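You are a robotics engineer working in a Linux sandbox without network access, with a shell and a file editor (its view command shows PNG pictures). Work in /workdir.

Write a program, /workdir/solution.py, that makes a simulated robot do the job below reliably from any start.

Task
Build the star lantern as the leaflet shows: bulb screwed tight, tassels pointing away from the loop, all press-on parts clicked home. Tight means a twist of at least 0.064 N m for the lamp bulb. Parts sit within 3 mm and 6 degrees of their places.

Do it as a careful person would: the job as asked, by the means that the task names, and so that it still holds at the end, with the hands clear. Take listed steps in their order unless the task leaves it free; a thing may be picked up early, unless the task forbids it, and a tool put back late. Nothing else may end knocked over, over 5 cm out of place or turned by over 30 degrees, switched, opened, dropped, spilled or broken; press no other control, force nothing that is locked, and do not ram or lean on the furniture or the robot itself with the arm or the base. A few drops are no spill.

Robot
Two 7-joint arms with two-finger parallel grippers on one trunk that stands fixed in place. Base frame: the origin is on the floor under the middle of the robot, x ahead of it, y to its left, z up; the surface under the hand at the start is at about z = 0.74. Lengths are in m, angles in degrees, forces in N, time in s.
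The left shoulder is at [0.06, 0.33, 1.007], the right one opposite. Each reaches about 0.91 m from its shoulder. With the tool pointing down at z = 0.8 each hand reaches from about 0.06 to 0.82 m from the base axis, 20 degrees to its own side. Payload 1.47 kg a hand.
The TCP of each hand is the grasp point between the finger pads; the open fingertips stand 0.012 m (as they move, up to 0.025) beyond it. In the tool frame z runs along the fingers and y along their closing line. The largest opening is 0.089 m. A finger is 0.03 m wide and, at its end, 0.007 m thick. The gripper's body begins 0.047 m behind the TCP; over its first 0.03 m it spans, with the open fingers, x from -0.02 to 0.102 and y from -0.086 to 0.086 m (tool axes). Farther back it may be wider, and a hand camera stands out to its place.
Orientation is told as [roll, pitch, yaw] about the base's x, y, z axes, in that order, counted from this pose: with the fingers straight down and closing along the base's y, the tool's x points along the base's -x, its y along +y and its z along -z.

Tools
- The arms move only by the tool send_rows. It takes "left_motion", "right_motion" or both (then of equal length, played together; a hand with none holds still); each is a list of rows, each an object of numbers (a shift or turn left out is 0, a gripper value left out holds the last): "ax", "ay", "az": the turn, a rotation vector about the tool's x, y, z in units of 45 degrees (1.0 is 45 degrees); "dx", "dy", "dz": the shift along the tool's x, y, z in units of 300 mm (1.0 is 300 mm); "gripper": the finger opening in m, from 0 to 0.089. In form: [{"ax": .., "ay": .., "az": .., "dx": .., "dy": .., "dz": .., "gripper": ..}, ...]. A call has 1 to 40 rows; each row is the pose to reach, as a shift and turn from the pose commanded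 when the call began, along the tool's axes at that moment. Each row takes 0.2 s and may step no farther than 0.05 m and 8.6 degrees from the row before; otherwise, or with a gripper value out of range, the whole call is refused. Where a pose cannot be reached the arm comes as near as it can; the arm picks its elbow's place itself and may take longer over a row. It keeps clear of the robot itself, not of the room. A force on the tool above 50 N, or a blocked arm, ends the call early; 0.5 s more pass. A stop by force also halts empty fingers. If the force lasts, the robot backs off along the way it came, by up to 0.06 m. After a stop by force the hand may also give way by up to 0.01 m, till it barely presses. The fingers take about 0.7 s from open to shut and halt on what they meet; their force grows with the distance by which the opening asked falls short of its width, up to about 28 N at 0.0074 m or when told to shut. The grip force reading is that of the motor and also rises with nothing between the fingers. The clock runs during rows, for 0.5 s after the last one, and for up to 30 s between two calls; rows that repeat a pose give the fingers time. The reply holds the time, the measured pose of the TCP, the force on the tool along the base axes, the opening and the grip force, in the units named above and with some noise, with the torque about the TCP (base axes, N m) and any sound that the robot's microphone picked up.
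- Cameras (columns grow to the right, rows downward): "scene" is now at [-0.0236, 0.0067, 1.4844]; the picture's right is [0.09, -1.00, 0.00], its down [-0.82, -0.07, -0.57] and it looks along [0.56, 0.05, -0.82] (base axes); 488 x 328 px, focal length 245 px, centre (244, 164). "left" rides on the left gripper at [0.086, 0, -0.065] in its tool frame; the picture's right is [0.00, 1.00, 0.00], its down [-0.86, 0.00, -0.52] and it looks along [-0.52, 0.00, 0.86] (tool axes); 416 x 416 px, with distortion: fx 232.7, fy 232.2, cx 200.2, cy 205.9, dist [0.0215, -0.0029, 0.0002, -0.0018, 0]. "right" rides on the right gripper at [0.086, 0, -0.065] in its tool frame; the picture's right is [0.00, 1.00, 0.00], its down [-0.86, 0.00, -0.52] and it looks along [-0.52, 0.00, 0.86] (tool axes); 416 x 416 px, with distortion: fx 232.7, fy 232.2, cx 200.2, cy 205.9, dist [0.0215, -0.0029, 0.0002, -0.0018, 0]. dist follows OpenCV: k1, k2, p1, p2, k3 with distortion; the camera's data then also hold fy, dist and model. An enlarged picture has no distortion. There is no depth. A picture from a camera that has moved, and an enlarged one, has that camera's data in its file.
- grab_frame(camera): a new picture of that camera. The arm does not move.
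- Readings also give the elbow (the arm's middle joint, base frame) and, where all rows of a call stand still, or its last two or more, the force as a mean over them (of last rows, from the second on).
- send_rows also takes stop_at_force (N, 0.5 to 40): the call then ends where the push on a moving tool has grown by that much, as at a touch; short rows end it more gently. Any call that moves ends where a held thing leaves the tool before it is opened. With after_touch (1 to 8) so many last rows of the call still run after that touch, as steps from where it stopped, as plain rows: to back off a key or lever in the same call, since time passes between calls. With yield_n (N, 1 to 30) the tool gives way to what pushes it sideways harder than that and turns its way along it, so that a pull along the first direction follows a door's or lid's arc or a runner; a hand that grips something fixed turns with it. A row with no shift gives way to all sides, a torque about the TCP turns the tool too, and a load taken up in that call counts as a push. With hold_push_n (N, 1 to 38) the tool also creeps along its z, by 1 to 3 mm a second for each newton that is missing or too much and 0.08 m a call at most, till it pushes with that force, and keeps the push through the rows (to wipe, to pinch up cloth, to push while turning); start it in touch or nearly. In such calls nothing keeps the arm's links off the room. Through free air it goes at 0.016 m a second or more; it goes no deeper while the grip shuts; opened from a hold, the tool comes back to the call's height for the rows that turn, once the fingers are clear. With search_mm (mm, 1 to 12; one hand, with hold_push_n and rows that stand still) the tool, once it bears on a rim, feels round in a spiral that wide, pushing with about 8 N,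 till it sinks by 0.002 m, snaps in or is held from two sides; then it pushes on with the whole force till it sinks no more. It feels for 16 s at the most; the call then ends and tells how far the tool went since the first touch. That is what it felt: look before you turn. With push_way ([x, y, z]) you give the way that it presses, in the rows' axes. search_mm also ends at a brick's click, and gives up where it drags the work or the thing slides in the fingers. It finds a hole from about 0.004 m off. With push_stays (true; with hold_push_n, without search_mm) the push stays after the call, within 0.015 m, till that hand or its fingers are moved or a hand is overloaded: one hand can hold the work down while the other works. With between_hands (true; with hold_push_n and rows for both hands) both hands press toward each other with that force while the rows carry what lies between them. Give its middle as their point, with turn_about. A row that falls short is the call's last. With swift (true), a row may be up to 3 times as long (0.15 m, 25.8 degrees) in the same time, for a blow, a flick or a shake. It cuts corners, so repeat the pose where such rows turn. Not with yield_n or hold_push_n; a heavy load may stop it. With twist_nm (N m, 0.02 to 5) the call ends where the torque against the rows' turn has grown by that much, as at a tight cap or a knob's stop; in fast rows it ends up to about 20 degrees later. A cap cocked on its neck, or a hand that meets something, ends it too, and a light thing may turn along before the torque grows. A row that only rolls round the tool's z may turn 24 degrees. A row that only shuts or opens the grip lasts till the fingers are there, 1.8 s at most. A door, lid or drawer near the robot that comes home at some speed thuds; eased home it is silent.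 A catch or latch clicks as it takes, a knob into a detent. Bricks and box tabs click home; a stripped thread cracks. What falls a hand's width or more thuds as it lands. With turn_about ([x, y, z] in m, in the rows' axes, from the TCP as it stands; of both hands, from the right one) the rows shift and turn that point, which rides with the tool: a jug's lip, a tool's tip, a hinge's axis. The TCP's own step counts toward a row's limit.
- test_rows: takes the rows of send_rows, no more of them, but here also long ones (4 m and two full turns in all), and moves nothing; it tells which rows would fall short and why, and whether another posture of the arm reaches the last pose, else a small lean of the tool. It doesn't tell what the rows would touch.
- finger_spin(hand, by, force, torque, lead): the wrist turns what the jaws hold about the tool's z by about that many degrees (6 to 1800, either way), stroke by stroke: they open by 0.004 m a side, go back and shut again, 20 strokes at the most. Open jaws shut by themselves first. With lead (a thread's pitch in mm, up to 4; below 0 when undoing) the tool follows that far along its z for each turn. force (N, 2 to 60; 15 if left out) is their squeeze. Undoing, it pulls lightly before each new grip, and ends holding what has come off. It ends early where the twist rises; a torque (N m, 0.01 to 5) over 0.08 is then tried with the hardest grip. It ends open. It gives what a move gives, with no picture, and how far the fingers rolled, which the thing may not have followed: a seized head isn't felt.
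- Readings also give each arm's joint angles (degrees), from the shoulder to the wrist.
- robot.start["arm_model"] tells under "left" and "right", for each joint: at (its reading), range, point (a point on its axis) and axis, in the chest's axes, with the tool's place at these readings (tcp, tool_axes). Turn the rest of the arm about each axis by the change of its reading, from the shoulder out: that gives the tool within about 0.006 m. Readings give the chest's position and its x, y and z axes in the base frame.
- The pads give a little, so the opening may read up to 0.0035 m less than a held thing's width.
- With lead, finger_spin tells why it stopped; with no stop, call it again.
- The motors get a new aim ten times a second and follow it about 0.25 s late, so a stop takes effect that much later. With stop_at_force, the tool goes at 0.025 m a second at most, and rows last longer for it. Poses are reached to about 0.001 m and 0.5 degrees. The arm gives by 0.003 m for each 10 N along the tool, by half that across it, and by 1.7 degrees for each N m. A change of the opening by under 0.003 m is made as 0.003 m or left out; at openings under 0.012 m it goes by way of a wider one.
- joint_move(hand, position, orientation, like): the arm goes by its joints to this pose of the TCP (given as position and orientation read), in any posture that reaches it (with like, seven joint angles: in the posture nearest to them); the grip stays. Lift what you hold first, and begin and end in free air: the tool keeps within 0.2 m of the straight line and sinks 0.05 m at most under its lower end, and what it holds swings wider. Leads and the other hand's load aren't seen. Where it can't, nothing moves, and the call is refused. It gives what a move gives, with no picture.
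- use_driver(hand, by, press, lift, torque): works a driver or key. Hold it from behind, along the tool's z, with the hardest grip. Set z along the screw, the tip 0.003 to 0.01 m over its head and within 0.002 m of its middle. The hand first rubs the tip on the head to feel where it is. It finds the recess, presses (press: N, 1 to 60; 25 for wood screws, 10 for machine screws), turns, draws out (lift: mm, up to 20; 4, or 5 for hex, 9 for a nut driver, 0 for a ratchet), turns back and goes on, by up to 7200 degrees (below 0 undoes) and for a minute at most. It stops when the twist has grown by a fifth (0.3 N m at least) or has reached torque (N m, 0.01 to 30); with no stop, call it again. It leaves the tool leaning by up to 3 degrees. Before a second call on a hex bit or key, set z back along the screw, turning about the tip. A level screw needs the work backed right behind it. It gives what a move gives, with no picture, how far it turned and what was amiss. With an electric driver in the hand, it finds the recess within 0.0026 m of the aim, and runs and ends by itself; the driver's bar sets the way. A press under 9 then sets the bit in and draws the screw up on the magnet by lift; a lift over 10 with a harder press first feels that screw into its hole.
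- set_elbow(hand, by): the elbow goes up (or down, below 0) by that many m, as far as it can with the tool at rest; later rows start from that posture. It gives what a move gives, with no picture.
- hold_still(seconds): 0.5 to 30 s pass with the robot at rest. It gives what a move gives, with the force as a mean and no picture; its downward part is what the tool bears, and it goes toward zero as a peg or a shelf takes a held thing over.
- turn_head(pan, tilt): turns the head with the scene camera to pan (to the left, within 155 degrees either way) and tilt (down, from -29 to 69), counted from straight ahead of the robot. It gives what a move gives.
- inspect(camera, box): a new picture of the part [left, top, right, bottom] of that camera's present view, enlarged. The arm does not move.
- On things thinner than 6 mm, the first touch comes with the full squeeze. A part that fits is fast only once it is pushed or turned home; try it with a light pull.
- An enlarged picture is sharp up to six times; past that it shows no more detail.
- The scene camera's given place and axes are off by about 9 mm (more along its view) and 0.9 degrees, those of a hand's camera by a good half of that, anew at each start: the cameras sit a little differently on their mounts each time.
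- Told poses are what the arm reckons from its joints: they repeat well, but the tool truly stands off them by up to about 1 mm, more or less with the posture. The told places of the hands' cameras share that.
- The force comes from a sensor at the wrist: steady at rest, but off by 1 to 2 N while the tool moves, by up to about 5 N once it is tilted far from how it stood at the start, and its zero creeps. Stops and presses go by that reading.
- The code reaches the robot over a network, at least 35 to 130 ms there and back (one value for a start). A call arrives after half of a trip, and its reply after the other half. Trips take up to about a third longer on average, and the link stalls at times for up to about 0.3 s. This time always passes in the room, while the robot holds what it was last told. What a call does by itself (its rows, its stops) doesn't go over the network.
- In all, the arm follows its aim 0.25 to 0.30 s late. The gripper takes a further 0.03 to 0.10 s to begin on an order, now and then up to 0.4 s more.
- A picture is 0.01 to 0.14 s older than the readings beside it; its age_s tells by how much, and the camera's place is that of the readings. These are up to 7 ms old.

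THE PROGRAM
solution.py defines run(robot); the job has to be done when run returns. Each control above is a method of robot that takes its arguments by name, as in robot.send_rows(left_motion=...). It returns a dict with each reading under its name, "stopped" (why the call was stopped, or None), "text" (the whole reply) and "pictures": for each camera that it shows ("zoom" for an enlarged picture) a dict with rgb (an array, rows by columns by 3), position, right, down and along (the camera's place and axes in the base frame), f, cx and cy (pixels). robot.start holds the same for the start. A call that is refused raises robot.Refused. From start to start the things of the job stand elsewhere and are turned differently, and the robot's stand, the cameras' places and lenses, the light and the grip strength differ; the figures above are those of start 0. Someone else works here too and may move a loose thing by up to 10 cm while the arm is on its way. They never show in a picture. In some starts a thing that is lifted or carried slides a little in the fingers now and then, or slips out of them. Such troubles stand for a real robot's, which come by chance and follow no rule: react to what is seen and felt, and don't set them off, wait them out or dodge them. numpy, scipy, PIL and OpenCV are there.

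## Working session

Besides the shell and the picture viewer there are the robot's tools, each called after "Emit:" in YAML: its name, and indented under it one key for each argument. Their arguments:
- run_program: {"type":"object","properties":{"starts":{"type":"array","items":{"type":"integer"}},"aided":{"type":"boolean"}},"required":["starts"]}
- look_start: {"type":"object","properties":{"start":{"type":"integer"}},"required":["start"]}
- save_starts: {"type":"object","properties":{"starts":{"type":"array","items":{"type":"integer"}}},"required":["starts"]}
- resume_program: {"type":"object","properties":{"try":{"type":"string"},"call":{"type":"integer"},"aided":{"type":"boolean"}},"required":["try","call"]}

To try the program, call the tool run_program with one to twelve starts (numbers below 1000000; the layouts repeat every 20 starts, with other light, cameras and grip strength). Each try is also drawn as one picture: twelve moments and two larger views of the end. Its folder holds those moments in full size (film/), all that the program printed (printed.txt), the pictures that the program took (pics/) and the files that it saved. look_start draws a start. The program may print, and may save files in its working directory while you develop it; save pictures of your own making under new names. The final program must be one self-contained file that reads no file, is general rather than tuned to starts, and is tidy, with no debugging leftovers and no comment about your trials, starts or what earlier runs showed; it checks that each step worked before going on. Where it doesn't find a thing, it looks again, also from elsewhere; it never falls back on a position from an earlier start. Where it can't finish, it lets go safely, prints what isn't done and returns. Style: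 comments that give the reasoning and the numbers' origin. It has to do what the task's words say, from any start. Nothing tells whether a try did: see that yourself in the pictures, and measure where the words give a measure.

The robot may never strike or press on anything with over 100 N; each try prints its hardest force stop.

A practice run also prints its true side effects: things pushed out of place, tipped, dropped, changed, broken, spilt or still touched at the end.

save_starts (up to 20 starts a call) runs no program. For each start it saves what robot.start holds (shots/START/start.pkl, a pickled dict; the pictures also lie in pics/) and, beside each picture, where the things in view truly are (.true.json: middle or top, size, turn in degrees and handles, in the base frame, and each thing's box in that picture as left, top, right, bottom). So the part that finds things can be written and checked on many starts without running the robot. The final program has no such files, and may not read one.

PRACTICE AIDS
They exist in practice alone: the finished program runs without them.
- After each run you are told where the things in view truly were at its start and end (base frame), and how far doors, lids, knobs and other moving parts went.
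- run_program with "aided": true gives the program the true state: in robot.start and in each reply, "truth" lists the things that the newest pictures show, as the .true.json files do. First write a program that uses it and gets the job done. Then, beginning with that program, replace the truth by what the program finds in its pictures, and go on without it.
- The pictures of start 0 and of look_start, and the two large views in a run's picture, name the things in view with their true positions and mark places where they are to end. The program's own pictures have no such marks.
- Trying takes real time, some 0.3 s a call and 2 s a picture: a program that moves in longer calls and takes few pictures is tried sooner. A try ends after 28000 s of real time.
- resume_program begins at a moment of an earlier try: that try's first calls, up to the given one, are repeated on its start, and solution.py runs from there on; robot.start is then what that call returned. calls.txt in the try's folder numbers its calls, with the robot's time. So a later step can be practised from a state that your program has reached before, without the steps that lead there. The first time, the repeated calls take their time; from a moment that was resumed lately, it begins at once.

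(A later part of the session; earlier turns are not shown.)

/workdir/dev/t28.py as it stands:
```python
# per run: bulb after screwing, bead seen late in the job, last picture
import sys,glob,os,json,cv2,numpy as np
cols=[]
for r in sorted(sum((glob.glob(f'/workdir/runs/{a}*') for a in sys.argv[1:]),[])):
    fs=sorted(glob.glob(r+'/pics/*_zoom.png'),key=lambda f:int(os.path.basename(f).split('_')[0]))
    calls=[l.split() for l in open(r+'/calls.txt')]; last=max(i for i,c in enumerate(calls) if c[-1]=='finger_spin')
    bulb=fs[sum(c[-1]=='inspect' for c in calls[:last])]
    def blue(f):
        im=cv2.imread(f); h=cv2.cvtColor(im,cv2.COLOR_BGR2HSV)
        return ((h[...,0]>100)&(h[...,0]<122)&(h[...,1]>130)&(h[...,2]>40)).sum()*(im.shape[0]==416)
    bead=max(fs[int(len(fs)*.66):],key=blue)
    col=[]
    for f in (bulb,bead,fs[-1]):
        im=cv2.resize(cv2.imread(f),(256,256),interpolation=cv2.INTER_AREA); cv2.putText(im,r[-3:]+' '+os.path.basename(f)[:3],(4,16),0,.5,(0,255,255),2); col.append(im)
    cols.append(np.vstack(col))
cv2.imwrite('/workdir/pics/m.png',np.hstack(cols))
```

```bash
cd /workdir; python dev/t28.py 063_
```

```text
(no output)
```

View /workdir/pics/m.png

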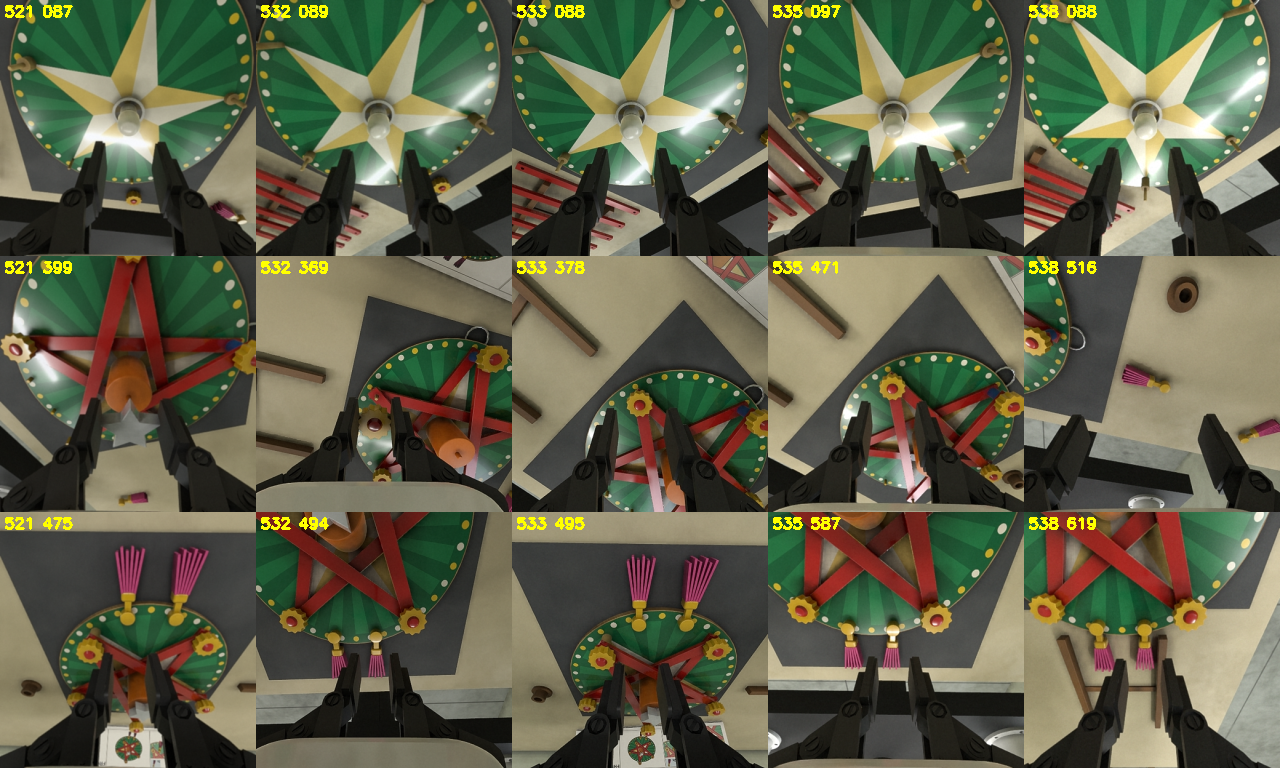

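Emit:
run_program:
  starts: [520,522,523,525,527]

```text
start 520: the program ran to its end; ended at 813 s after 454 calls; force stops 0; side effects: none; picture: runs/064_start520/film.png
truly, at the start (base frame, m): lantern back middle [0.529, 0.1, 0.766], turned -90.0 degrees; star slat middle [0.49, 0.31, 0.757], turned 4.0 degrees; star slat middle [0.51, 0.364, 0.757], turned -1.0 degrees; star slat middle [0.487, 0.415, 0.757], turned 0.0 degrees; star slat middle [0.475, 0.458, 0.757], turned -5.0 degrees; star slat middle [0.449, 0.52, 0.757], turned -5.0 degrees; spacer bead middle [0.642, -0.13, 0.749], turned -30.0 degrees; rosette middle [0.338, 0.037, 0.75], turned -17.0 degrees; rosette middle [0.448, -0.099, 0.748], turned -77.0 degrees; rosette middle [0.594, -0.211, 0.748], turned -70.0 degrees; rosette middle [0.446, -0.164, 0.748], turned 123.0 degrees; rosette middle [0.534, -0.336, 0.748], turned 105.0 degrees; lamp bulb middle [0.364, -0.147, 0.752], turned 95.0 degrees; lamp shade middle [0.675, -0.239, 0.764], turned -62.0 degrees; centre star middle [0.462, -0.232, 0.747], turned 11.0 degrees; tassel middle [0.312, -0.089, 0.75], turned 170.0 degrees
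truly, at the end (base frame, m): lantern back middle [0.529, 0.1, 0.766], turned -91.0 degrees; star slat middle [0.53, 0.136, 0.753], turned -19.0 degrees; star slat middle [0.487, 0.077, 0.759], turned -55.0 degrees; star slat middle [0.557, 0.1, 0.765], turned -91.0 degrees; star slat middle [0.487, 0.123, 0.771], turned -127.0 degrees; star slat middle [0.53, 0.063, 0.777], turned 17.0 degrees; spacer bead middle [0.643, 0.098, 0.765], turned 15.0 degrees; rosette middle [0.643, 0.099, 0.789], turned 90.0 degrees; rosette middle [0.418, 0.175, 0.77], turned -90.0 degrees; rosette middle [0.558, 0.218, 0.783], turned 59.0 degrees; rosette middle [0.556, -0.019, 0.777], turned 150.0 degrees; rosette middle [0.416, 0.028, 0.789], turned 120.0 degrees; lamp shade middle [0.518, 0.1, 0.782], turned 150.0 degrees; centre star middle [0.516, 0.099, 0.812], turned 125.0 degrees; tassel middle [0.356, 0.132, 0.753], turned -90.0 degrees; tassel middle [0.355, 0.072, 0.753], turned -91.0 degrees
The lantern is built.

start 522: the program ran to its end; ended at 972 s after 506 calls; force stops 0; side effects: none; picture: runs/064_start522/film.png
truly, at the start (base frame, m): lantern back middle [0.479, 0.05, 0.766], turned -90.0 degrees; star slat middle [0.46, 0.244, 0.743], turned 1.0 degrees; star slat middle [0.426, 0.317, 0.757], turned 3.0 degrees; star slat middle [0.437, 0.365, 0.757], turned 0.0 degrees; star slat middle [0.428, 0.419, 0.757], turned -1.0 degrees; star slat middle [0.426, 0.468, 0.757], turned 0.0 degrees; spacer bead middle [0.623, -0.167, 0.749], turned -133.0 degrees; rosette middle [0.568, -0.155, 0.748], turned 20.0 degrees; rosette middle [0.272, 0.055, 0.75], turned 168.0 degrees; rosette middle [0.449, -0.21, 0.748], turned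 155.0 degrees; rosette middle [0.554, -0.225, 0.748], turned -18.0 degrees; rosette middle [0.411, -0.29, 0.748], turned 27.0 degrees; lamp bulb middle [0.392, -0.181, 0.752], turned -89.0 degrees; lamp shade middle [0.288, -0.409, 0.764], turned -75.0 degrees; centre star middle [0.333, -0.311, 0.747], turned 72.0 degrees; tassel middle [0.292, -0.172, 0.749], turned 126.0 degrees
truly, at the end (base frame, m): lantern back middle [0.48, 0.051, 0.766], turned -90.0 degrees; star slat middle [0.508, 0.051, 0.765], turned -90.0 degrees; star slat middle [0.481, 0.088, 0.753], turned -18.0 degrees; star slat middle [0.437, 0.029, 0.759], turned -54.0 degrees; star slat middle [0.438, 0.074, 0.771], turned -126.0 degrees; star slat middle [0.481, 0.014, 0.777], turned 18.0 degrees; spacer bead middle [0.594, 0.051, 0.765], turned -108.0 degrees; rosette middle [0.368, 0.125, 0.77], turned 89.0 degrees; rosette middle [0.594, 0.051, 0.789], turned 119.0 degrees; rosette middle [0.507, -0.068, 0.777], turned 179.0 degrees; rosette middle [0.508, 0.17, 0.783], turned -31.0 degrees; rosette middle [0.367, -0.022, 0.789], turned 29.0 degrees; lamp bulb middle [0.469, 0.051, 0.774], turned -85.0 degrees; lamp shade middle [0.469, 0.051, 0.782], turned 123.0 degrees; centre star middle [0.47, 0.049, 0.812], turned -162.0 degrees; tassel middle [0.306, 0.082, 0.753], turned -90.0 degrees
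shade: the shade slipped out of the fingers
slat 3: the slat slipped out of the fingers
The lantern is built.

start 523: the program ran to its end; ended at 993 s after 522 calls; force stops 0; side effects: none; picture: runs/064_start523/film.png
truly, at the start (base frame, m): lantern back middle [0.479, -0.043, 0.766], turned -167.0 degrees; star slat middle [0.429, 0.177, 0.757], turned 0.0 degrees; star slat middle [0.436, 0.218, 0.757], turned 0.0 degrees; star slat middle [0.437, 0.265, 0.757], turned 0.0 degrees; star slat middle [0.391, 0.301, 0.757], turned 0.0 degrees; star slat middle [0.396, 0.375, 0.755], turned -15.0 degrees; spacer bead middle [0.286, -0.282, 0.749], turned 66.0 degrees; rosette middle [0.29, -0.446, 0.748], turned -170.0 degrees; rosette middle [0.454, -0.314, 0.748], turned -126.0 degrees; rosette middle [0.563, -0.518, 0.748], turned 90.0 degrees; rosette middle [0.506, -0.481, 0.748], turned 169.0 degrees; rosette middle [0.257, -0.127, 0.75], turned -99.0 degrees; lamp bulb middle [0.278, -0.346, 0.752], turned 154.0 degrees; lamp shade middle [0.408, -0.449, 0.764], turned -140.0 degrees; centre star middle [0.352, -0.539, 0.747], turned -62.0 degrees; tassel middle [0.646, -0.37, 0.749], turned 28.0 degrees
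truly, at the end (base frame, m): lantern back middle [0.477, -0.045, 0.766], turned -168.0 degrees; star slat middle [0.513, -0.038, 0.753], turned -96.0 degrees; star slat middle [0.445, -0.008, 0.759], turned 48.0 degrees; star slat middle [0.483, -0.071, 0.765], turned 12.0 degrees; star slat middle [0.491, 0.002, 0.771], turned -24.0 degrees; star slat middle [0.441, -0.053, 0.777], turned -60.0 degrees; rosette middle [0.599, -0.046, 0.783], turned -48.0 degrees; rosette middle [0.525, 0.081, 0.77], turned -137.0 degrees; rosette middle [0.381, 0.049, 0.789], turned 133.0 degrees; rosette middle [0.367, -0.097, 0.777], turned -137.0 degrees; rosette middle [0.501, -0.156, 0.789], turned -167.0 degrees; lamp shade middle [0.475, -0.034, 0.782], turned 133.0 degrees; centre star middle [0.476, -0.032, 0.812], turned -24.0 degrees; tassel middle [0.411, 0.119, 0.753], turned -168.0 degrees; tassel middle [0.469, 0.132, 0.753], turned -167.0 degrees
slat 5: the slat has to be laid down anew first
tassel 1: the tassel 1 is not seen in its place
The lantern is built.

start 525: the program ran to its end; ended at 798 s after 449 calls; force stops 0; side effects: none; picture: runs/064_start525/film.png
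truly, at the start (base frame, m): lantern back middle [0.49, 0.001, 0.766], turned -89.0 degrees; star slat middle [0.432, 0.198, 0.752], turned -3.0 degrees; star slat middle [0.44, 0.254, 0.757], turned 1.0 degrees; star slat middle [0.424, 0.299, 0.757], turned 0.0 degrees; star slat middle [0.433, 0.351, 0.757], turned -6.0 degrees; star slat middle [0.471, 0.454, 0.743], turned 3.0 degrees; spacer bead middle [0.588, -0.19, 0.749], turned -110.0 degrees; rosette middle [0.381, -0.219, 0.748], turned -144.0 degrees; rosette middle [0.583, -0.261, 0.748], turned -167.0 degrees; rosette middle [0.454, -0.203, 0.748], turned 57.0 degrees; rosette middle [0.296, 0.085, 0.75], turned -166.0 degrees; rosette middle [0.454, -0.433, 0.748], turned 4.0 degrees; lamp bulb middle [0.245, -0.122, 0.752], turned 93.0 degrees; lamp shade middle [0.384, -0.316, 0.764], turned 47.0 degrees; centre star middle [0.564, -0.415, 0.747], turned -124.0 degrees; tassel middle [0.28, -0.32, 0.749], turned 83.0 degrees
truly, at the end (base frame, m): lantern back middle [0.489, 0.002, 0.766], turned -89.0 degrees; star slat middle [0.49, 0.039, 0.753], turned 163.0 degrees; star slat middle [0.448, -0.022, 0.759], turned -53.0 degrees; star slat middle [0.517, 0.002, 0.765], turned -89.0 degrees; star slat middle [0.447, 0.024, 0.771], turned -125.0 degrees; star slat middle [0.491, -0.036, 0.777], turned 19.0 degrees; spacer bead middle [0.603, 0.002, 0.765], turned -152.0 degrees; rosette middle [0.518, -0.117, 0.777], turned -149.0 degrees; rosette middle [0.516, 0.121, 0.783], turned -89.0 degrees; rosette middle [0.377, 0.074, 0.77], turned 62.0 degrees; rosette middle [0.603, 0.003, 0.789], turned 90.0 degrees; rosette middle [0.378, -0.073, 0.789], turned 1.0 degrees; lamp shade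 middle [0.478, 0.001, 0.782], turned -88.0 degrees; centre star middle [0.481, 0.001, 0.812], turned -90.0 degrees; tassel middle [0.315, 0.029, 0.753], turned -88.0 degrees; tassel middle [0.316, -0.031, 0.753], turned -89.0 degrees
The lantern is built.

start 527: the program ran to its end; ended at 905 s after 481 calls; force stops 0; side effects: none; picture: runs/064_start527/film.png
truly, at the start (base frame, m): lantern back middle [0.579, 0.05, 0.766], turned -90.0 degrees; star slat middle [0.49, 0.272, 0.757], turned -4.0 degrees; star slat middle [0.533, 0.321, 0.757], turned 0.0 degrees; star slat middle [0.537, 0.365, 0.757], turned 0.0 degrees; star slat middle [0.567, 0.402, 0.757], turned 0.0 degrees; star slat middle [0.614, 0.5, 0.743], turned -22.0 degrees; spacer bead middle [0.587, -0.215, 0.749], turned 45.0 degrees; rosette middle [0.483, -0.17, 0.748], turned 15.0 degrees; rosette middle [0.6, -0.427, 0.748], turned -160.0 degrees; rosette middle [0.44, -0.266, 0.748], turned -161.0 degrees; rosette middle [0.767, -0.196, 0.748], turned 108.0 degrees; rosette middle [0.534, -0.268, 0.748], turned 69.0 degrees; lamp bulb middle [0.639, -0.294, 0.752], turned -37.0 degrees; lamp shade middle [0.781, -0.277, 0.764], turned 177.0 degrees; centre star middle [0.37, -0.202, 0.747], turned 116.0 degrees; tassel middle [0.434, -0.361, 0.749], turned -174.0 degrees
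truly, at the end (base frame, m): lantern back middle [0.58, 0.049, 0.766], turned -90.0 degrees; star slat middle [0.582, 0.085, 0.753], turned -18.0 degrees; star slat middle [0.538, 0.026, 0.759], turned -54.0 degrees; star slat middle [0.608, 0.049, 0.765], turned -90.0 degrees; star slat middle [0.538, 0.071, 0.771], turned -126.0 degrees; star slat middle [0.581, 0.012, 0.777], turned -162.0 degrees; spacer bead middle [0.694, 0.048, 0.765], turned 148.0 degrees; rosette middle [0.694, 0.048, 0.789], turned -61.0 degrees; rosette middle [0.468, -0.024, 0.789], turned -150.0 degrees; rosette middle [0.608, 0.167, 0.783], turned -61.0 degrees; rosette middle [0.468, 0.123, 0.77], turned 120.0 degrees; rosette middle [0.607, -0.07, 0.777], turned 119.0 degrees; lamp shade middle [0.569, 0.049, 0.782], turned -90.0 degrees; centre star middle [0.57, 0.047, 0.812], turned -163.0 degrees; tassel middle [0.406, 0.08, 0.753], turned -90.0 degrees; tassel middle [0.406, 0.019, 0.753], turned -90.0 degrees
The lantern is built.
```

```bash
cd /workdir && cmp solution.py keep/v6.py && echo "plain v6"; python dev/t28.py 064_
```

```text
plain v6
```

View /workdir/pics/m.png

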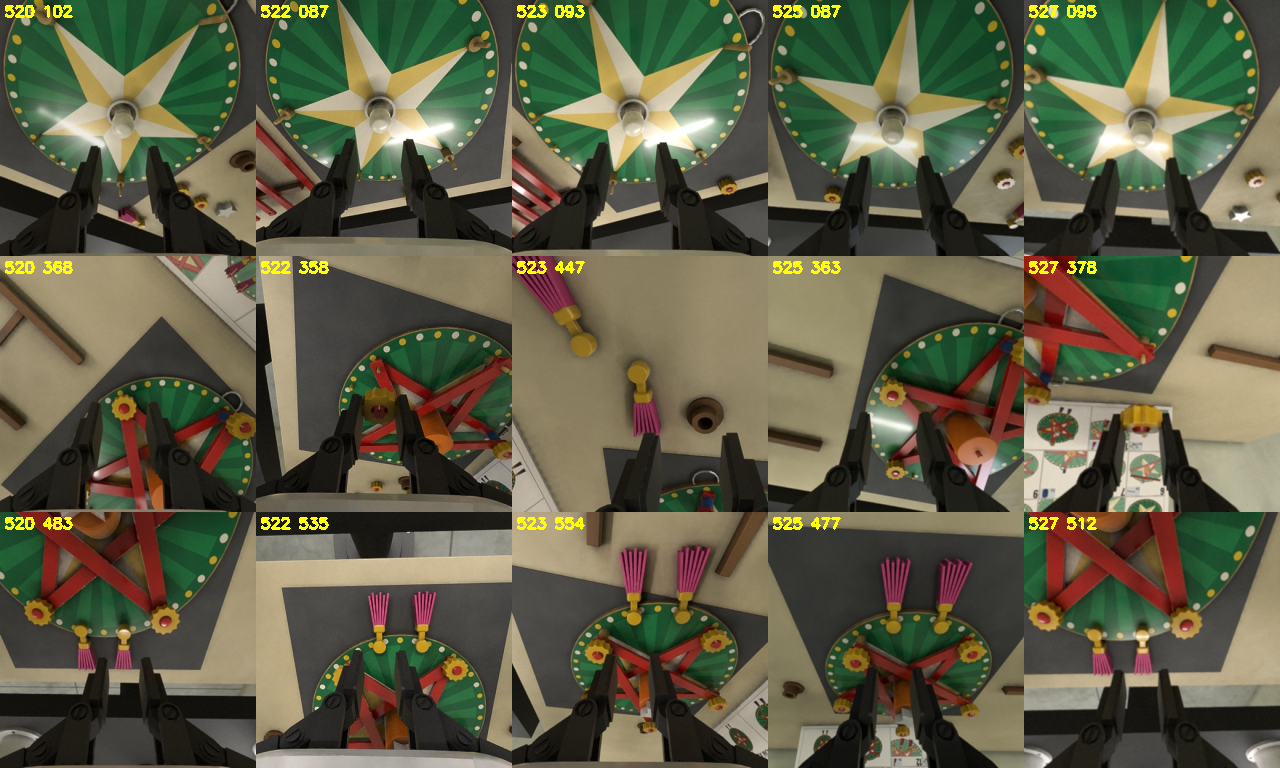

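```bash
cd /workdir && cmp solution.py keep/v6.py && echo same && wc -l solution.py && awk 'length>120' solution.py | wc -l && grep -n -i -E "truth|open\(|pickle|start [0-9]|trial|debug" solution.py | head -20
```

```text
same
2097 solution.py
0
```

Emit:
run_program:
  starts: [531,534,536,537,539]

```text
start 531: the program ran to its end; ended at 826 s after 458 calls; force stops 0; side effects: none; picture: runs/065_start531/film.png
truly, at the start (base frame, m): lantern back middle [0.529, 0.05, 0.766], turned -90.0 degrees; star slat middle [0.479, 0.277, 0.757], turned 0.0 degrees; star slat middle [0.483, 0.321, 0.757], turned 0.0 degrees; star slat middle [0.487, 0.365, 0.757], turned 0.0 degrees; star slat middle [0.451, 0.399, 0.757], turned 1.0 degrees; star slat middle [0.437, 0.493, 0.743], turned 11.0 degrees; spacer bead middle [0.678, -0.293, 0.749], turned -106.0 degrees; rosette middle [0.532, -0.287, 0.748], turned -172.0 degrees; rosette middle [0.672, -0.157, 0.748], turned -84.0 degrees; rosette middle [0.316, -0.306, 0.748], turned 139.0 degrees; rosette middle [0.334, 0.13, 0.75], turned 65.0 degrees; rosette middle [0.436, -0.369, 0.748], turned 177.0 degrees; lamp bulb middle [0.441, -0.316, 0.752], turned 12.0 degrees; lamp shade middle [0.64, -0.241, 0.764], turned -178.0 degrees; centre star middle [0.495, -0.205, 0.747], turned -169.0 degrees; tassel middle [0.369, -0.221, 0.749], turned 84.0 degrees
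truly, at the end (base frame, m): lantern back middle [0.529, 0.052, 0.766], turned -93.0 degrees; star slat middle [0.532, 0.089, 0.753], turned -21.0 degrees; star slat middle [0.486, 0.031, 0.759], turned -57.0 degrees; star slat middle [0.556, 0.05, 0.765], turned -93.0 degrees; star slat middle [0.488, 0.077, 0.771], turned -129.0 degrees; star slat middle [0.528, 0.015, 0.777], turned 15.0 degrees; rosette middle [0.55, -0.068, 0.777], turned -152.0 degrees; rosette middle [0.421, 0.131, 0.77], turned -33.0 degrees; rosette middle [0.563, 0.169, 0.783], turned -63.0 degrees; rosette middle [0.643, 0.046, 0.789], turned -33.0 degrees; rosette middle [0.413, -0.015, 0.789], turned 177.0 degrees; lamp shade middle [0.518, 0.052, 0.782], turned 71.0 degrees; centre star middle [0.518, 0.05, 0.812], turned -165.0 degrees; tassel middle [0.357, 0.091, 0.753], turned -93.0 degrees; tassel middle [0.353, 0.031, 0.753], turned -93.0 degrees
The lantern is built.

start 534: the program ran to its end; ended at 915 s after 475 calls; force stops 0; side effects: none; picture: runs/065_start534/film.png
truly, at the start (base frame, m): lantern back middle [0.529, 0.15, 0.766], turned -90.0 degrees; star slat middle [0.441, 0.33, 0.743], turned -1.0 degrees; star slat middle [0.481, 0.412, 0.757], turned 4.0 degrees; star slat middle [0.487, 0.465, 0.757], turned 0.0 degrees; star slat middle [0.49, 0.5, 0.757], turned 1.0 degrees; star slat middle [0.521, 0.599, 0.743], turned 0.0 degrees; spacer bead middle [0.644, -0.224, 0.749], turned -2.0 degrees; rosette middle [0.59, -0.139, 0.748], turned -54.0 degrees; rosette middle [0.571, -0.238, 0.748], turned 17.0 degrees; rosette middle [0.358, -0.115, 0.748], turned -130.0 degrees; rosette middle [0.404, -0.17, 0.748], turned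 -177.0 degrees; rosette middle [0.301, -0.042, 0.748], turned -176.0 degrees; lamp bulb middle [0.282, 0.036, 0.752], turned 32.0 degrees; lamp shade middle [0.71, -0.108, 0.764], turned -163.0 degrees; centre star middle [0.417, -0.385, 0.747], turned 108.0 degrees; tassel middle [0.563, -0.384, 0.749], turned -14.0 degrees
truly, at the end (base frame, m): lantern back middle [0.527, 0.153, 0.766], turned -91.0 degrees; star slat middle [0.529, 0.19, 0.753], turned -19.0 degrees; star slat middle [0.484, 0.131, 0.759], turned -55.0 degrees; star slat middle [0.555, 0.153, 0.765], turned -91.0 degrees; star slat middle [0.486, 0.177, 0.771], turned -127.0 degrees; star slat middle [0.526, 0.116, 0.777], turned 16.0 degrees; rosette middle [0.416, 0.229, 0.77], turned -1.0 degrees; rosette middle [0.413, 0.082, 0.789], turned 28.0 degrees; rosette middle [0.552, 0.034, 0.777], turned -62.0 degrees; rosette middle [0.557, 0.271, 0.783], turned 119.0 degrees; rosette middle [0.641, 0.151, 0.789], turned 89.0 degrees; lamp bulb middle [0.516, 0.153, 0.774], turned 95.0 degrees; lamp shade middle [0.516, 0.153, 0.782], turned -90.0 degrees; centre star middle [0.514, 0.155, 0.812], turned 53.0 degrees; tassel middle [0.352, 0.127, 0.753], turned -92.0 degrees; tassel middle [0.354, 0.187, 0.753], turned -91.0 degrees
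The lantern is built.

start 536: the program ran to its end; ended at 836 s after 469 calls; force stops 0; side effects: none; picture: runs/065_start536/film.png
truly, at the start (base frame, m): lantern back middle [0.529, -0.009, 0.766], turned 0.0 degrees; star slat middle [0.511, 0.214, 0.757], turned -4.0 degrees; star slat middle [0.517, 0.277, 0.757], turned -3.0 degrees; star slat middle [0.487, 0.315, 0.757], turned 0.0 degrees; star slat middle [0.515, 0.357, 0.757], turned 2.0 degrees; star slat middle [0.524, 0.409, 0.757], turned 4.0 degrees; rosette middle [0.631, -0.249, 0.748], turned 123.0 degrees; rosette middle [0.557, -0.277, 0.748], turned -70.0 degrees; rosette middle [0.514, -0.396, 0.748], turned 171.0 degrees; rosette middle [0.328, -0.15, 0.75], turned -58.0 degrees; rosette middle [0.315, -0.473, 0.748], turned -64.0 degrees; lamp bulb middle [0.633, -0.198, 0.752], turned -58.0 degrees; lamp shade middle [0.485, -0.459, 0.764], turned -8.0 degrees; centre star middle [0.6, -0.469, 0.747], turned -159.0 degrees; tassel middle [0.486, -0.245, 0.749], turned -164.0 degrees; tassel middle [0.392, -0.28, 0.749], turned 158.0 degrees
truly, at the end (base frame, m): lantern back middle [0.535, -0.008, 0.766], turned -11.0 degrees; star slat middle [0.499, -0.001, 0.753], turned -119.0 degrees; star slat middle [0.549, -0.054, 0.759], turned -155.0 degrees; star slat middle [0.54, 0.019, 0.765], turned -11.0 degrees; star slat middle [0.505, -0.046, 0.771], turned -47.0 degrees; star slat middle [0.571, -0.014, 0.777], turned 97.0 degrees; rosette middle [0.441, -0.104, 0.77], turned 170.0 degrees; rosette middle [0.657, -0.004, 0.777], turned 50.0 degrees; rosette middle [0.423, 0.042, 0.783], turned 168.0 degrees; rosette middle [0.557, 0.104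, 0.789], turned 169.0 degrees; rosette middle [0.585, -0.132, 0.789], turned 19.0 degrees; lamp bulb middle [0.533, -0.019, 0.774], turned -85.0 degrees; lamp shade middle [0.533, -0.019, 0.782], turned -86.0 degrees; centre star middle [0.534, -0.021, 0.812], turned -155.0 degrees; tassel middle [0.472, -0.173, 0.753], turned -11.0 degrees; tassel middle [0.531, -0.185, 0.753], turned -11.0 degrees
The lantern is built.

start 537: the program ran to its end; ended at 928 s after 517 calls; force stops 0; side effects: none; picture: runs/065_start537/film.png
truly, at the start (base frame, m): lantern back middle [0.479, 0.1, 0.766], turned -90.0 degrees; star slat middle [0.39, 0.31, 0.757], turned 8.0 degrees; star slat middle [0.428, 0.368, 0.757], turned 0.0 degrees; star slat middle [0.437, 0.415, 0.757], turned 0.0 degrees; star slat middle [0.433, 0.463, 0.757], turned -1.0 degrees; star slat middle [0.463, 0.544, 0.751], turned 13.0 degrees; rosette middle [0.621, -0.137, 0.748], turned -27.0 degrees; rosette middle [0.417, -0.081, 0.748], turned 31.0 degrees; rosette middle [0.488, -0.319, 0.748], turned 65.0 degrees; rosette middle [0.278, -0.394, 0.748], turned -136.0 degrees; rosette middle [0.397, -0.327, 0.748], turned -49.0 degrees; lamp bulb middle [0.321, -0.339, 0.752], turned -3.0 degrees; lamp shade middle [0.438, -0.227, 0.764], turned -6.0 degrees; centre star middle [0.286, -0.124, 0.747], turned 114.0 degrees; tassel middle [0.35, -0.236, 0.749], turned -27.0 degrees; tassel middle [0.607, -0.276, 0.749], turned 112.0 degrees
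truly, at the end (base frame, m): lantern back middle [0.393, 0.141, 0.766], turned -90.0 degrees; star slat middle [0.394, 0.178, 0.753], turned -18.0 degrees; star slat middle [0.35, 0.119, 0.759], turned -54.0 degrees; star slat middle [0.42, 0.141, 0.765], turned -90.0 degrees; star slat middle [0.35, 0.164, 0.771], turned -126.0 degrees; star slat middle [0.394, 0.105, 0.777], turned 18.0 degrees; rosette middle [0.281, 0.215, 0.77], turned 90.0 degrees; rosette middle [0.507, 0.141, 0.789], turned -31.0 degrees; rosette middle [0.421, 0.26, 0.783], turned -151.0 degrees; rosette middle [0.28, 0.068, 0.789], turned 0.0 degrees; rosette middle [0.42, 0.022, 0.777], turned -30.0 degrees; lamp shade middle [0.382, 0.141, 0.782], turned 179.0 degrees; centre star middle [0.38, 0.143, 0.812], turned 54.0 degrees; tassel middle [0.219, 0.172, 0.753], turned -90.0 degrees; tassel middle [0.218, 0.112, 0.753], turned -90.0 degrees
bulb: the bulb has to be laid down anew first
The lantern is built.

start 539: the program ran to its end; ended at 827 s after 474 calls; force stops 0; side effects: none; picture: runs/065_start539/film.png
truly, at the start (base frame, m): lantern back middle [0.529, 0.0, 0.766], turned -90.0 degrees; star slat middle [0.487, 0.207, 0.757], turned 4.0 degrees; star slat middle [0.525, 0.262, 0.757], turned -4.0 degrees; star slat middle [0.487, 0.315, 0.757], turned 0.0 degrees; star slat middle [0.479, 0.359, 0.757], turned 0.0 degrees; star slat middle [0.586, 0.436, 0.754], turned 13.0 degrees; spacer bead middle [0.674, -0.255, 0.749], turned 4.0 degrees; rosette middle [0.59, -0.324, 0.748], turned -27.0 degrees; rosette middle [0.295, -0.111, 0.749], turned -68.0 degrees; rosette middle [0.53, -0.301, 0.748], turned -154.0 degrees;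 rosette middle [0.362, -0.221, 0.748], turned 56.0 degrees; rosette middle [0.311, -0.279, 0.748], turned 121.0 degrees; lamp bulb middle [0.476, -0.226, 0.752], turned 144.0 degrees; lamp shade middle [0.734, -0.388, 0.764], turned 81.0 degrees; centre star middle [0.632, -0.472, 0.747], turned 132.0 degrees; tassel middle [0.416, -0.301, 0.749], turned 60.0 degrees
truly, at the end (base frame, m): lantern back middle [0.527, 0.001, 0.766], turned -91.0 degrees; star slat middle [0.528, 0.038, 0.753], turned -19.0 degrees; star slat middle [0.485, -0.021, 0.759], turned -55.0 degrees; star slat middle [0.555, 0.0, 0.765], turned -91.0 degrees; star slat middle [0.486, 0.024, 0.771], turned 53.0 degrees; star slat middle [0.528, -0.036, 0.777], turned 17.0 degrees; spacer bead middle [0.642, -0.001, 0.765], turned 5.0 degrees; rosette middle [0.557, 0.119, 0.783], turned -31.0 degrees; rosette middle [0.641, -0.001, 0.789], turned -151.0 degrees; rosette middle [0.553, -0.118, 0.777], turned -119.0 degrees; rosette middle [0.416, 0.076, 0.77], turned 59.0 degrees; rosette middle [0.414, -0.071, 0.789], turned 178.0 degrees; lamp bulb middle [0.516, 0.001, 0.774], turned 173.0 degrees; lamp shade middle [0.516, 0.001, 0.782], turned -69.0 degrees; centre star middle [0.517, -0.001, 0.812], turned -163.0 degrees; tassel middle [0.354, 0.034, 0.753], turned -92.0 degrees
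The lantern is built.
```

```bash
cd /workdir && python dev/t28.py 065_ ; for r in runs/065_*; do echo "== $r"; cat $r/printed.txt | head -30; done; cat dev/sum.py | head -40; python dev/sum.py runs/065_* 2>&1 | tail -40
```

```text
== runs/065_start531
The lantern is built.
== runs/065_start534
The lantern is built.
== runs/065_start536
The lantern is built.
== runs/065_start537
bulb: the bulb has to be laid down anew first
The lantern is built.
== runs/065_start539
The lantern is built.
# python dev/sum.py RUN... : one line per attempt
import sys,re
for r in sys.argv[1:]:
    print('##',r); line=''
    for l in open(f'/workdir/runs/{r}/log.txt'):
        m=re.match(r'\[(\d+) (\d+)s\] +(.*)',l)
        if not m: print(l.rstrip()); continue
        n,t,s=m.groups(); w=s.split(); num=lambda x:[float(v) for v in re.findall(r'-?\d+\.?\d*',x)]
        if w[0]=='=====': print(line); line=f"{n} {s[6:s.index(' real')]}:"
        elif w[0]=='plan': g=num(s[s.index('grip'):]); line+=f" {'L' if ' left ' in s else 'R'}{'TURN' if 'TURN' in s else ''}(ln{g[4]:.0f},t{g[6]:.0f})"
        elif w[0]=='held': c=num(s[s.index('change'):]); line+=f" h{w[1][1:4]}"+(f"~{max(map(abs,c[:3])):.0f}mm/{max(map(abs,c[3:6])):.0f}" if max(map(abs,c[:6]))>2.5 else '')
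        elif w[0]=='lower' and w[1]=='False': line+=f" v{num(s)[2]:.1f}"
        elif w[0]=='check': c=num(s[s.index(' 0.'):]); line+=f" ok{c[0]:.2f}/{c[1]:.2f}".replace('0.','.')+(f"z{c[4]:.1f}" if 'slat' not in s else '')
        elif w[0]=='heard:': line+=' *'+' '.join(w[1:])
        elif w[0]=='bear': line+=f" b{w[1]}"
        elif w[0]=='search': line+=' S('+' '.join(w[1:])+')'
        elif w[0]=='lantern' and (float(w[1])<.7 or max(map(abs,num(s)[1:]))>3): line+=f" LANT{w[1]}/{max(map(abs,num(s)[1:])):.0f}"
        elif w[0]=='TROUBLE': line+=' !!'+' '.join(x for x in w[1:] if not x[0].isdigit() or '.' not in x)[:70]
        elif w[0]=='hunt': line+=' hunt('+(' '.join(f'{v:.0f}' for v in num(s[s.index('->'):s.index('best')])))+(' IN' if 'in place' in s else '')+' '+s[s.index('best')+5:][:4]+')'
        elif w[0]=='room': line+=' ROOM '+' '.join(w[1:])
        elif w[0]=='lost': line+=' lost:'+','.join(w[1:])
        elif w[0]=='close': line+=f' close{w[1]}/{w[2][2:]}'
        elif w[0]=='laid': line+=' laid'+str([int(v) for v in num(s)]).replace(', ',' ')
        elif w[0]=='gathered': line+=' G'+str(len(re.findall(r"\('",s)))+s[s.index('missing')+7:].replace("'",'').replace(' ','').replace('[]','')
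        elif w[0] in('FINAL','end','Traceback','INJECT'): line+=('\n' if w[0]!='INJECT' else ' ')+s
    print(line)
## runs/065_start531
Traceback (most recent call last):
  File "/workdir/dev/sum.py", line 5, in <module>
    for l in open(f'/workdir/runs/{r}/log.txt'):
             ~~~~^^^^^^^^^^^^^^^^^^^^^^^^^^^^^^
FileNotFoundError: [Errno 2] No such file or directory: '/workdir/runs/runs/065_start531/log.txt'
```

View /workdir/runs/065_start537/film.png

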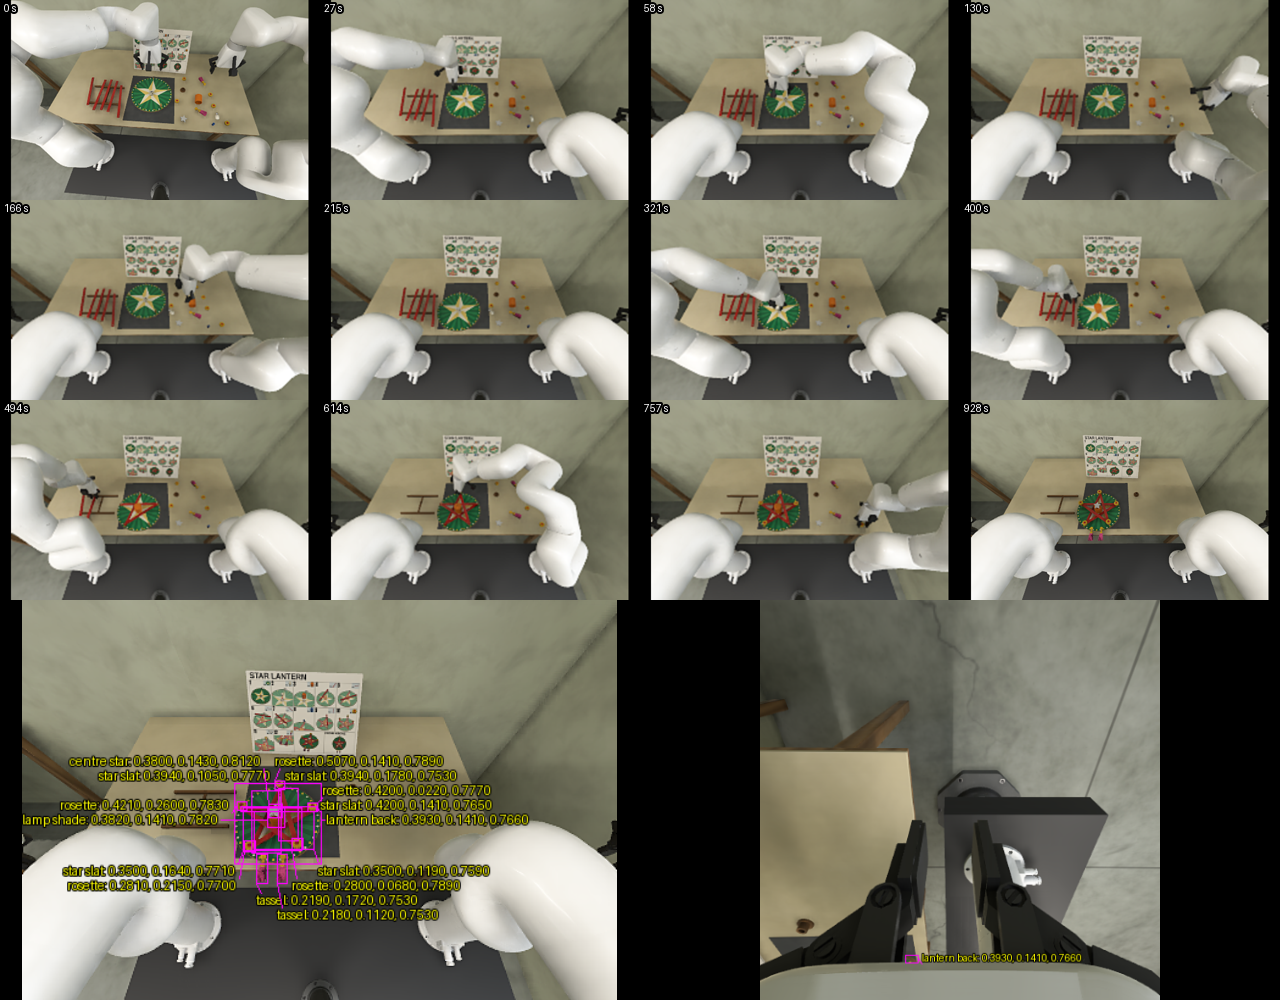

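```bash
cd /workdir && ls runs/065_start537 | head; head -5 runs/065_start537/calls.txt | cut -c1-250; echo ...; sed -n 60,135p runs/065_start537/calls.txt | cut -c1-230
```

```text
calls.txt
film
film.png
pics
printed.txt
solution.py
1 0.0 s inspect
2 0.1 s inspect
3 0.1 s inspect
4 2.9 s joint_move
5 6.5 s joint_move
...
60 156.1 s send_rows
61 159.1 s joint_move
62 160.2 s turn_head
63 160.2 s inspect
64 160.2 s inspect
65 162.5 s send_rows
66 165.5 s joint_move
67 165.6 s inspect
68 168.6 s joint_move
69 168.6 s inspect
70 171.7 s joint_move
71 171.7 s inspect
72 180.3 s joint_move
73 181.5 s send_rows
74 184.2 s joint_move
75 186.3 s joint_move
76 186.3 s inspect
77 187.8 s send_rows
78 189.0 s send_rows
79 189.0 s inspect
80 190.3 s send_rows
81 192.9 s joint_move
82 195.0 s joint_move
83 198.6 s joint_move
84 198.6 s inspect
85 201.7 s joint_move
86 201.7 s inspect
87 204.7 s joint_move
88 204.8 s inspect
89 214.6 s joint_move
90 217.4 s joint_move
91 220.0 s joint_move
92 220.0 s inspect
93 221.3 s send_rows
94 222.5 s send_rows
95 222.5 s inspect
96 223.4 s send_rows
97 227.6 s send_rows
98 228.6 s send_rows
99 230.0 s send_rows
100 231.5 s joint_move
101 234.5 s joint_move
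102 235.8 s joint_move
103 235.8 s inspect
104 235.9 s inspect
105 238.7 s joint_move
106 238.8 s inspect
107 238.9 s inspect
108 240.8 s send_rows
109 244.0 s send_rows
110 245.0 s send_rows
111 246.6 s send_rows
112 246.6 s inspect
113 248.2 s send_rows
114 249.5 s joint_move
115 251.2 s joint_move
116 252.1 s joint_move
117 252.1 s inspect
118 253.2 s send_rows
119 257.6 s send_rows
120 285.9 s finger_spin
121 321.0 s finger_spin
122 322.2 s send_rows
123 322.3 s inspect
124 327.1 s joint_move
125 328.3 s send_rows
126 330.9 s joint_move
127 330.9 s inspect
128 332.7 s send_rows
129 333.7 s send_rows
130 333.7 s inspect
131 334.6 s send_rows
132 340.9 s send_rows
133 342.5 s send_rows
134 343.9 s send_rows
135 347.6 s joint_move
```

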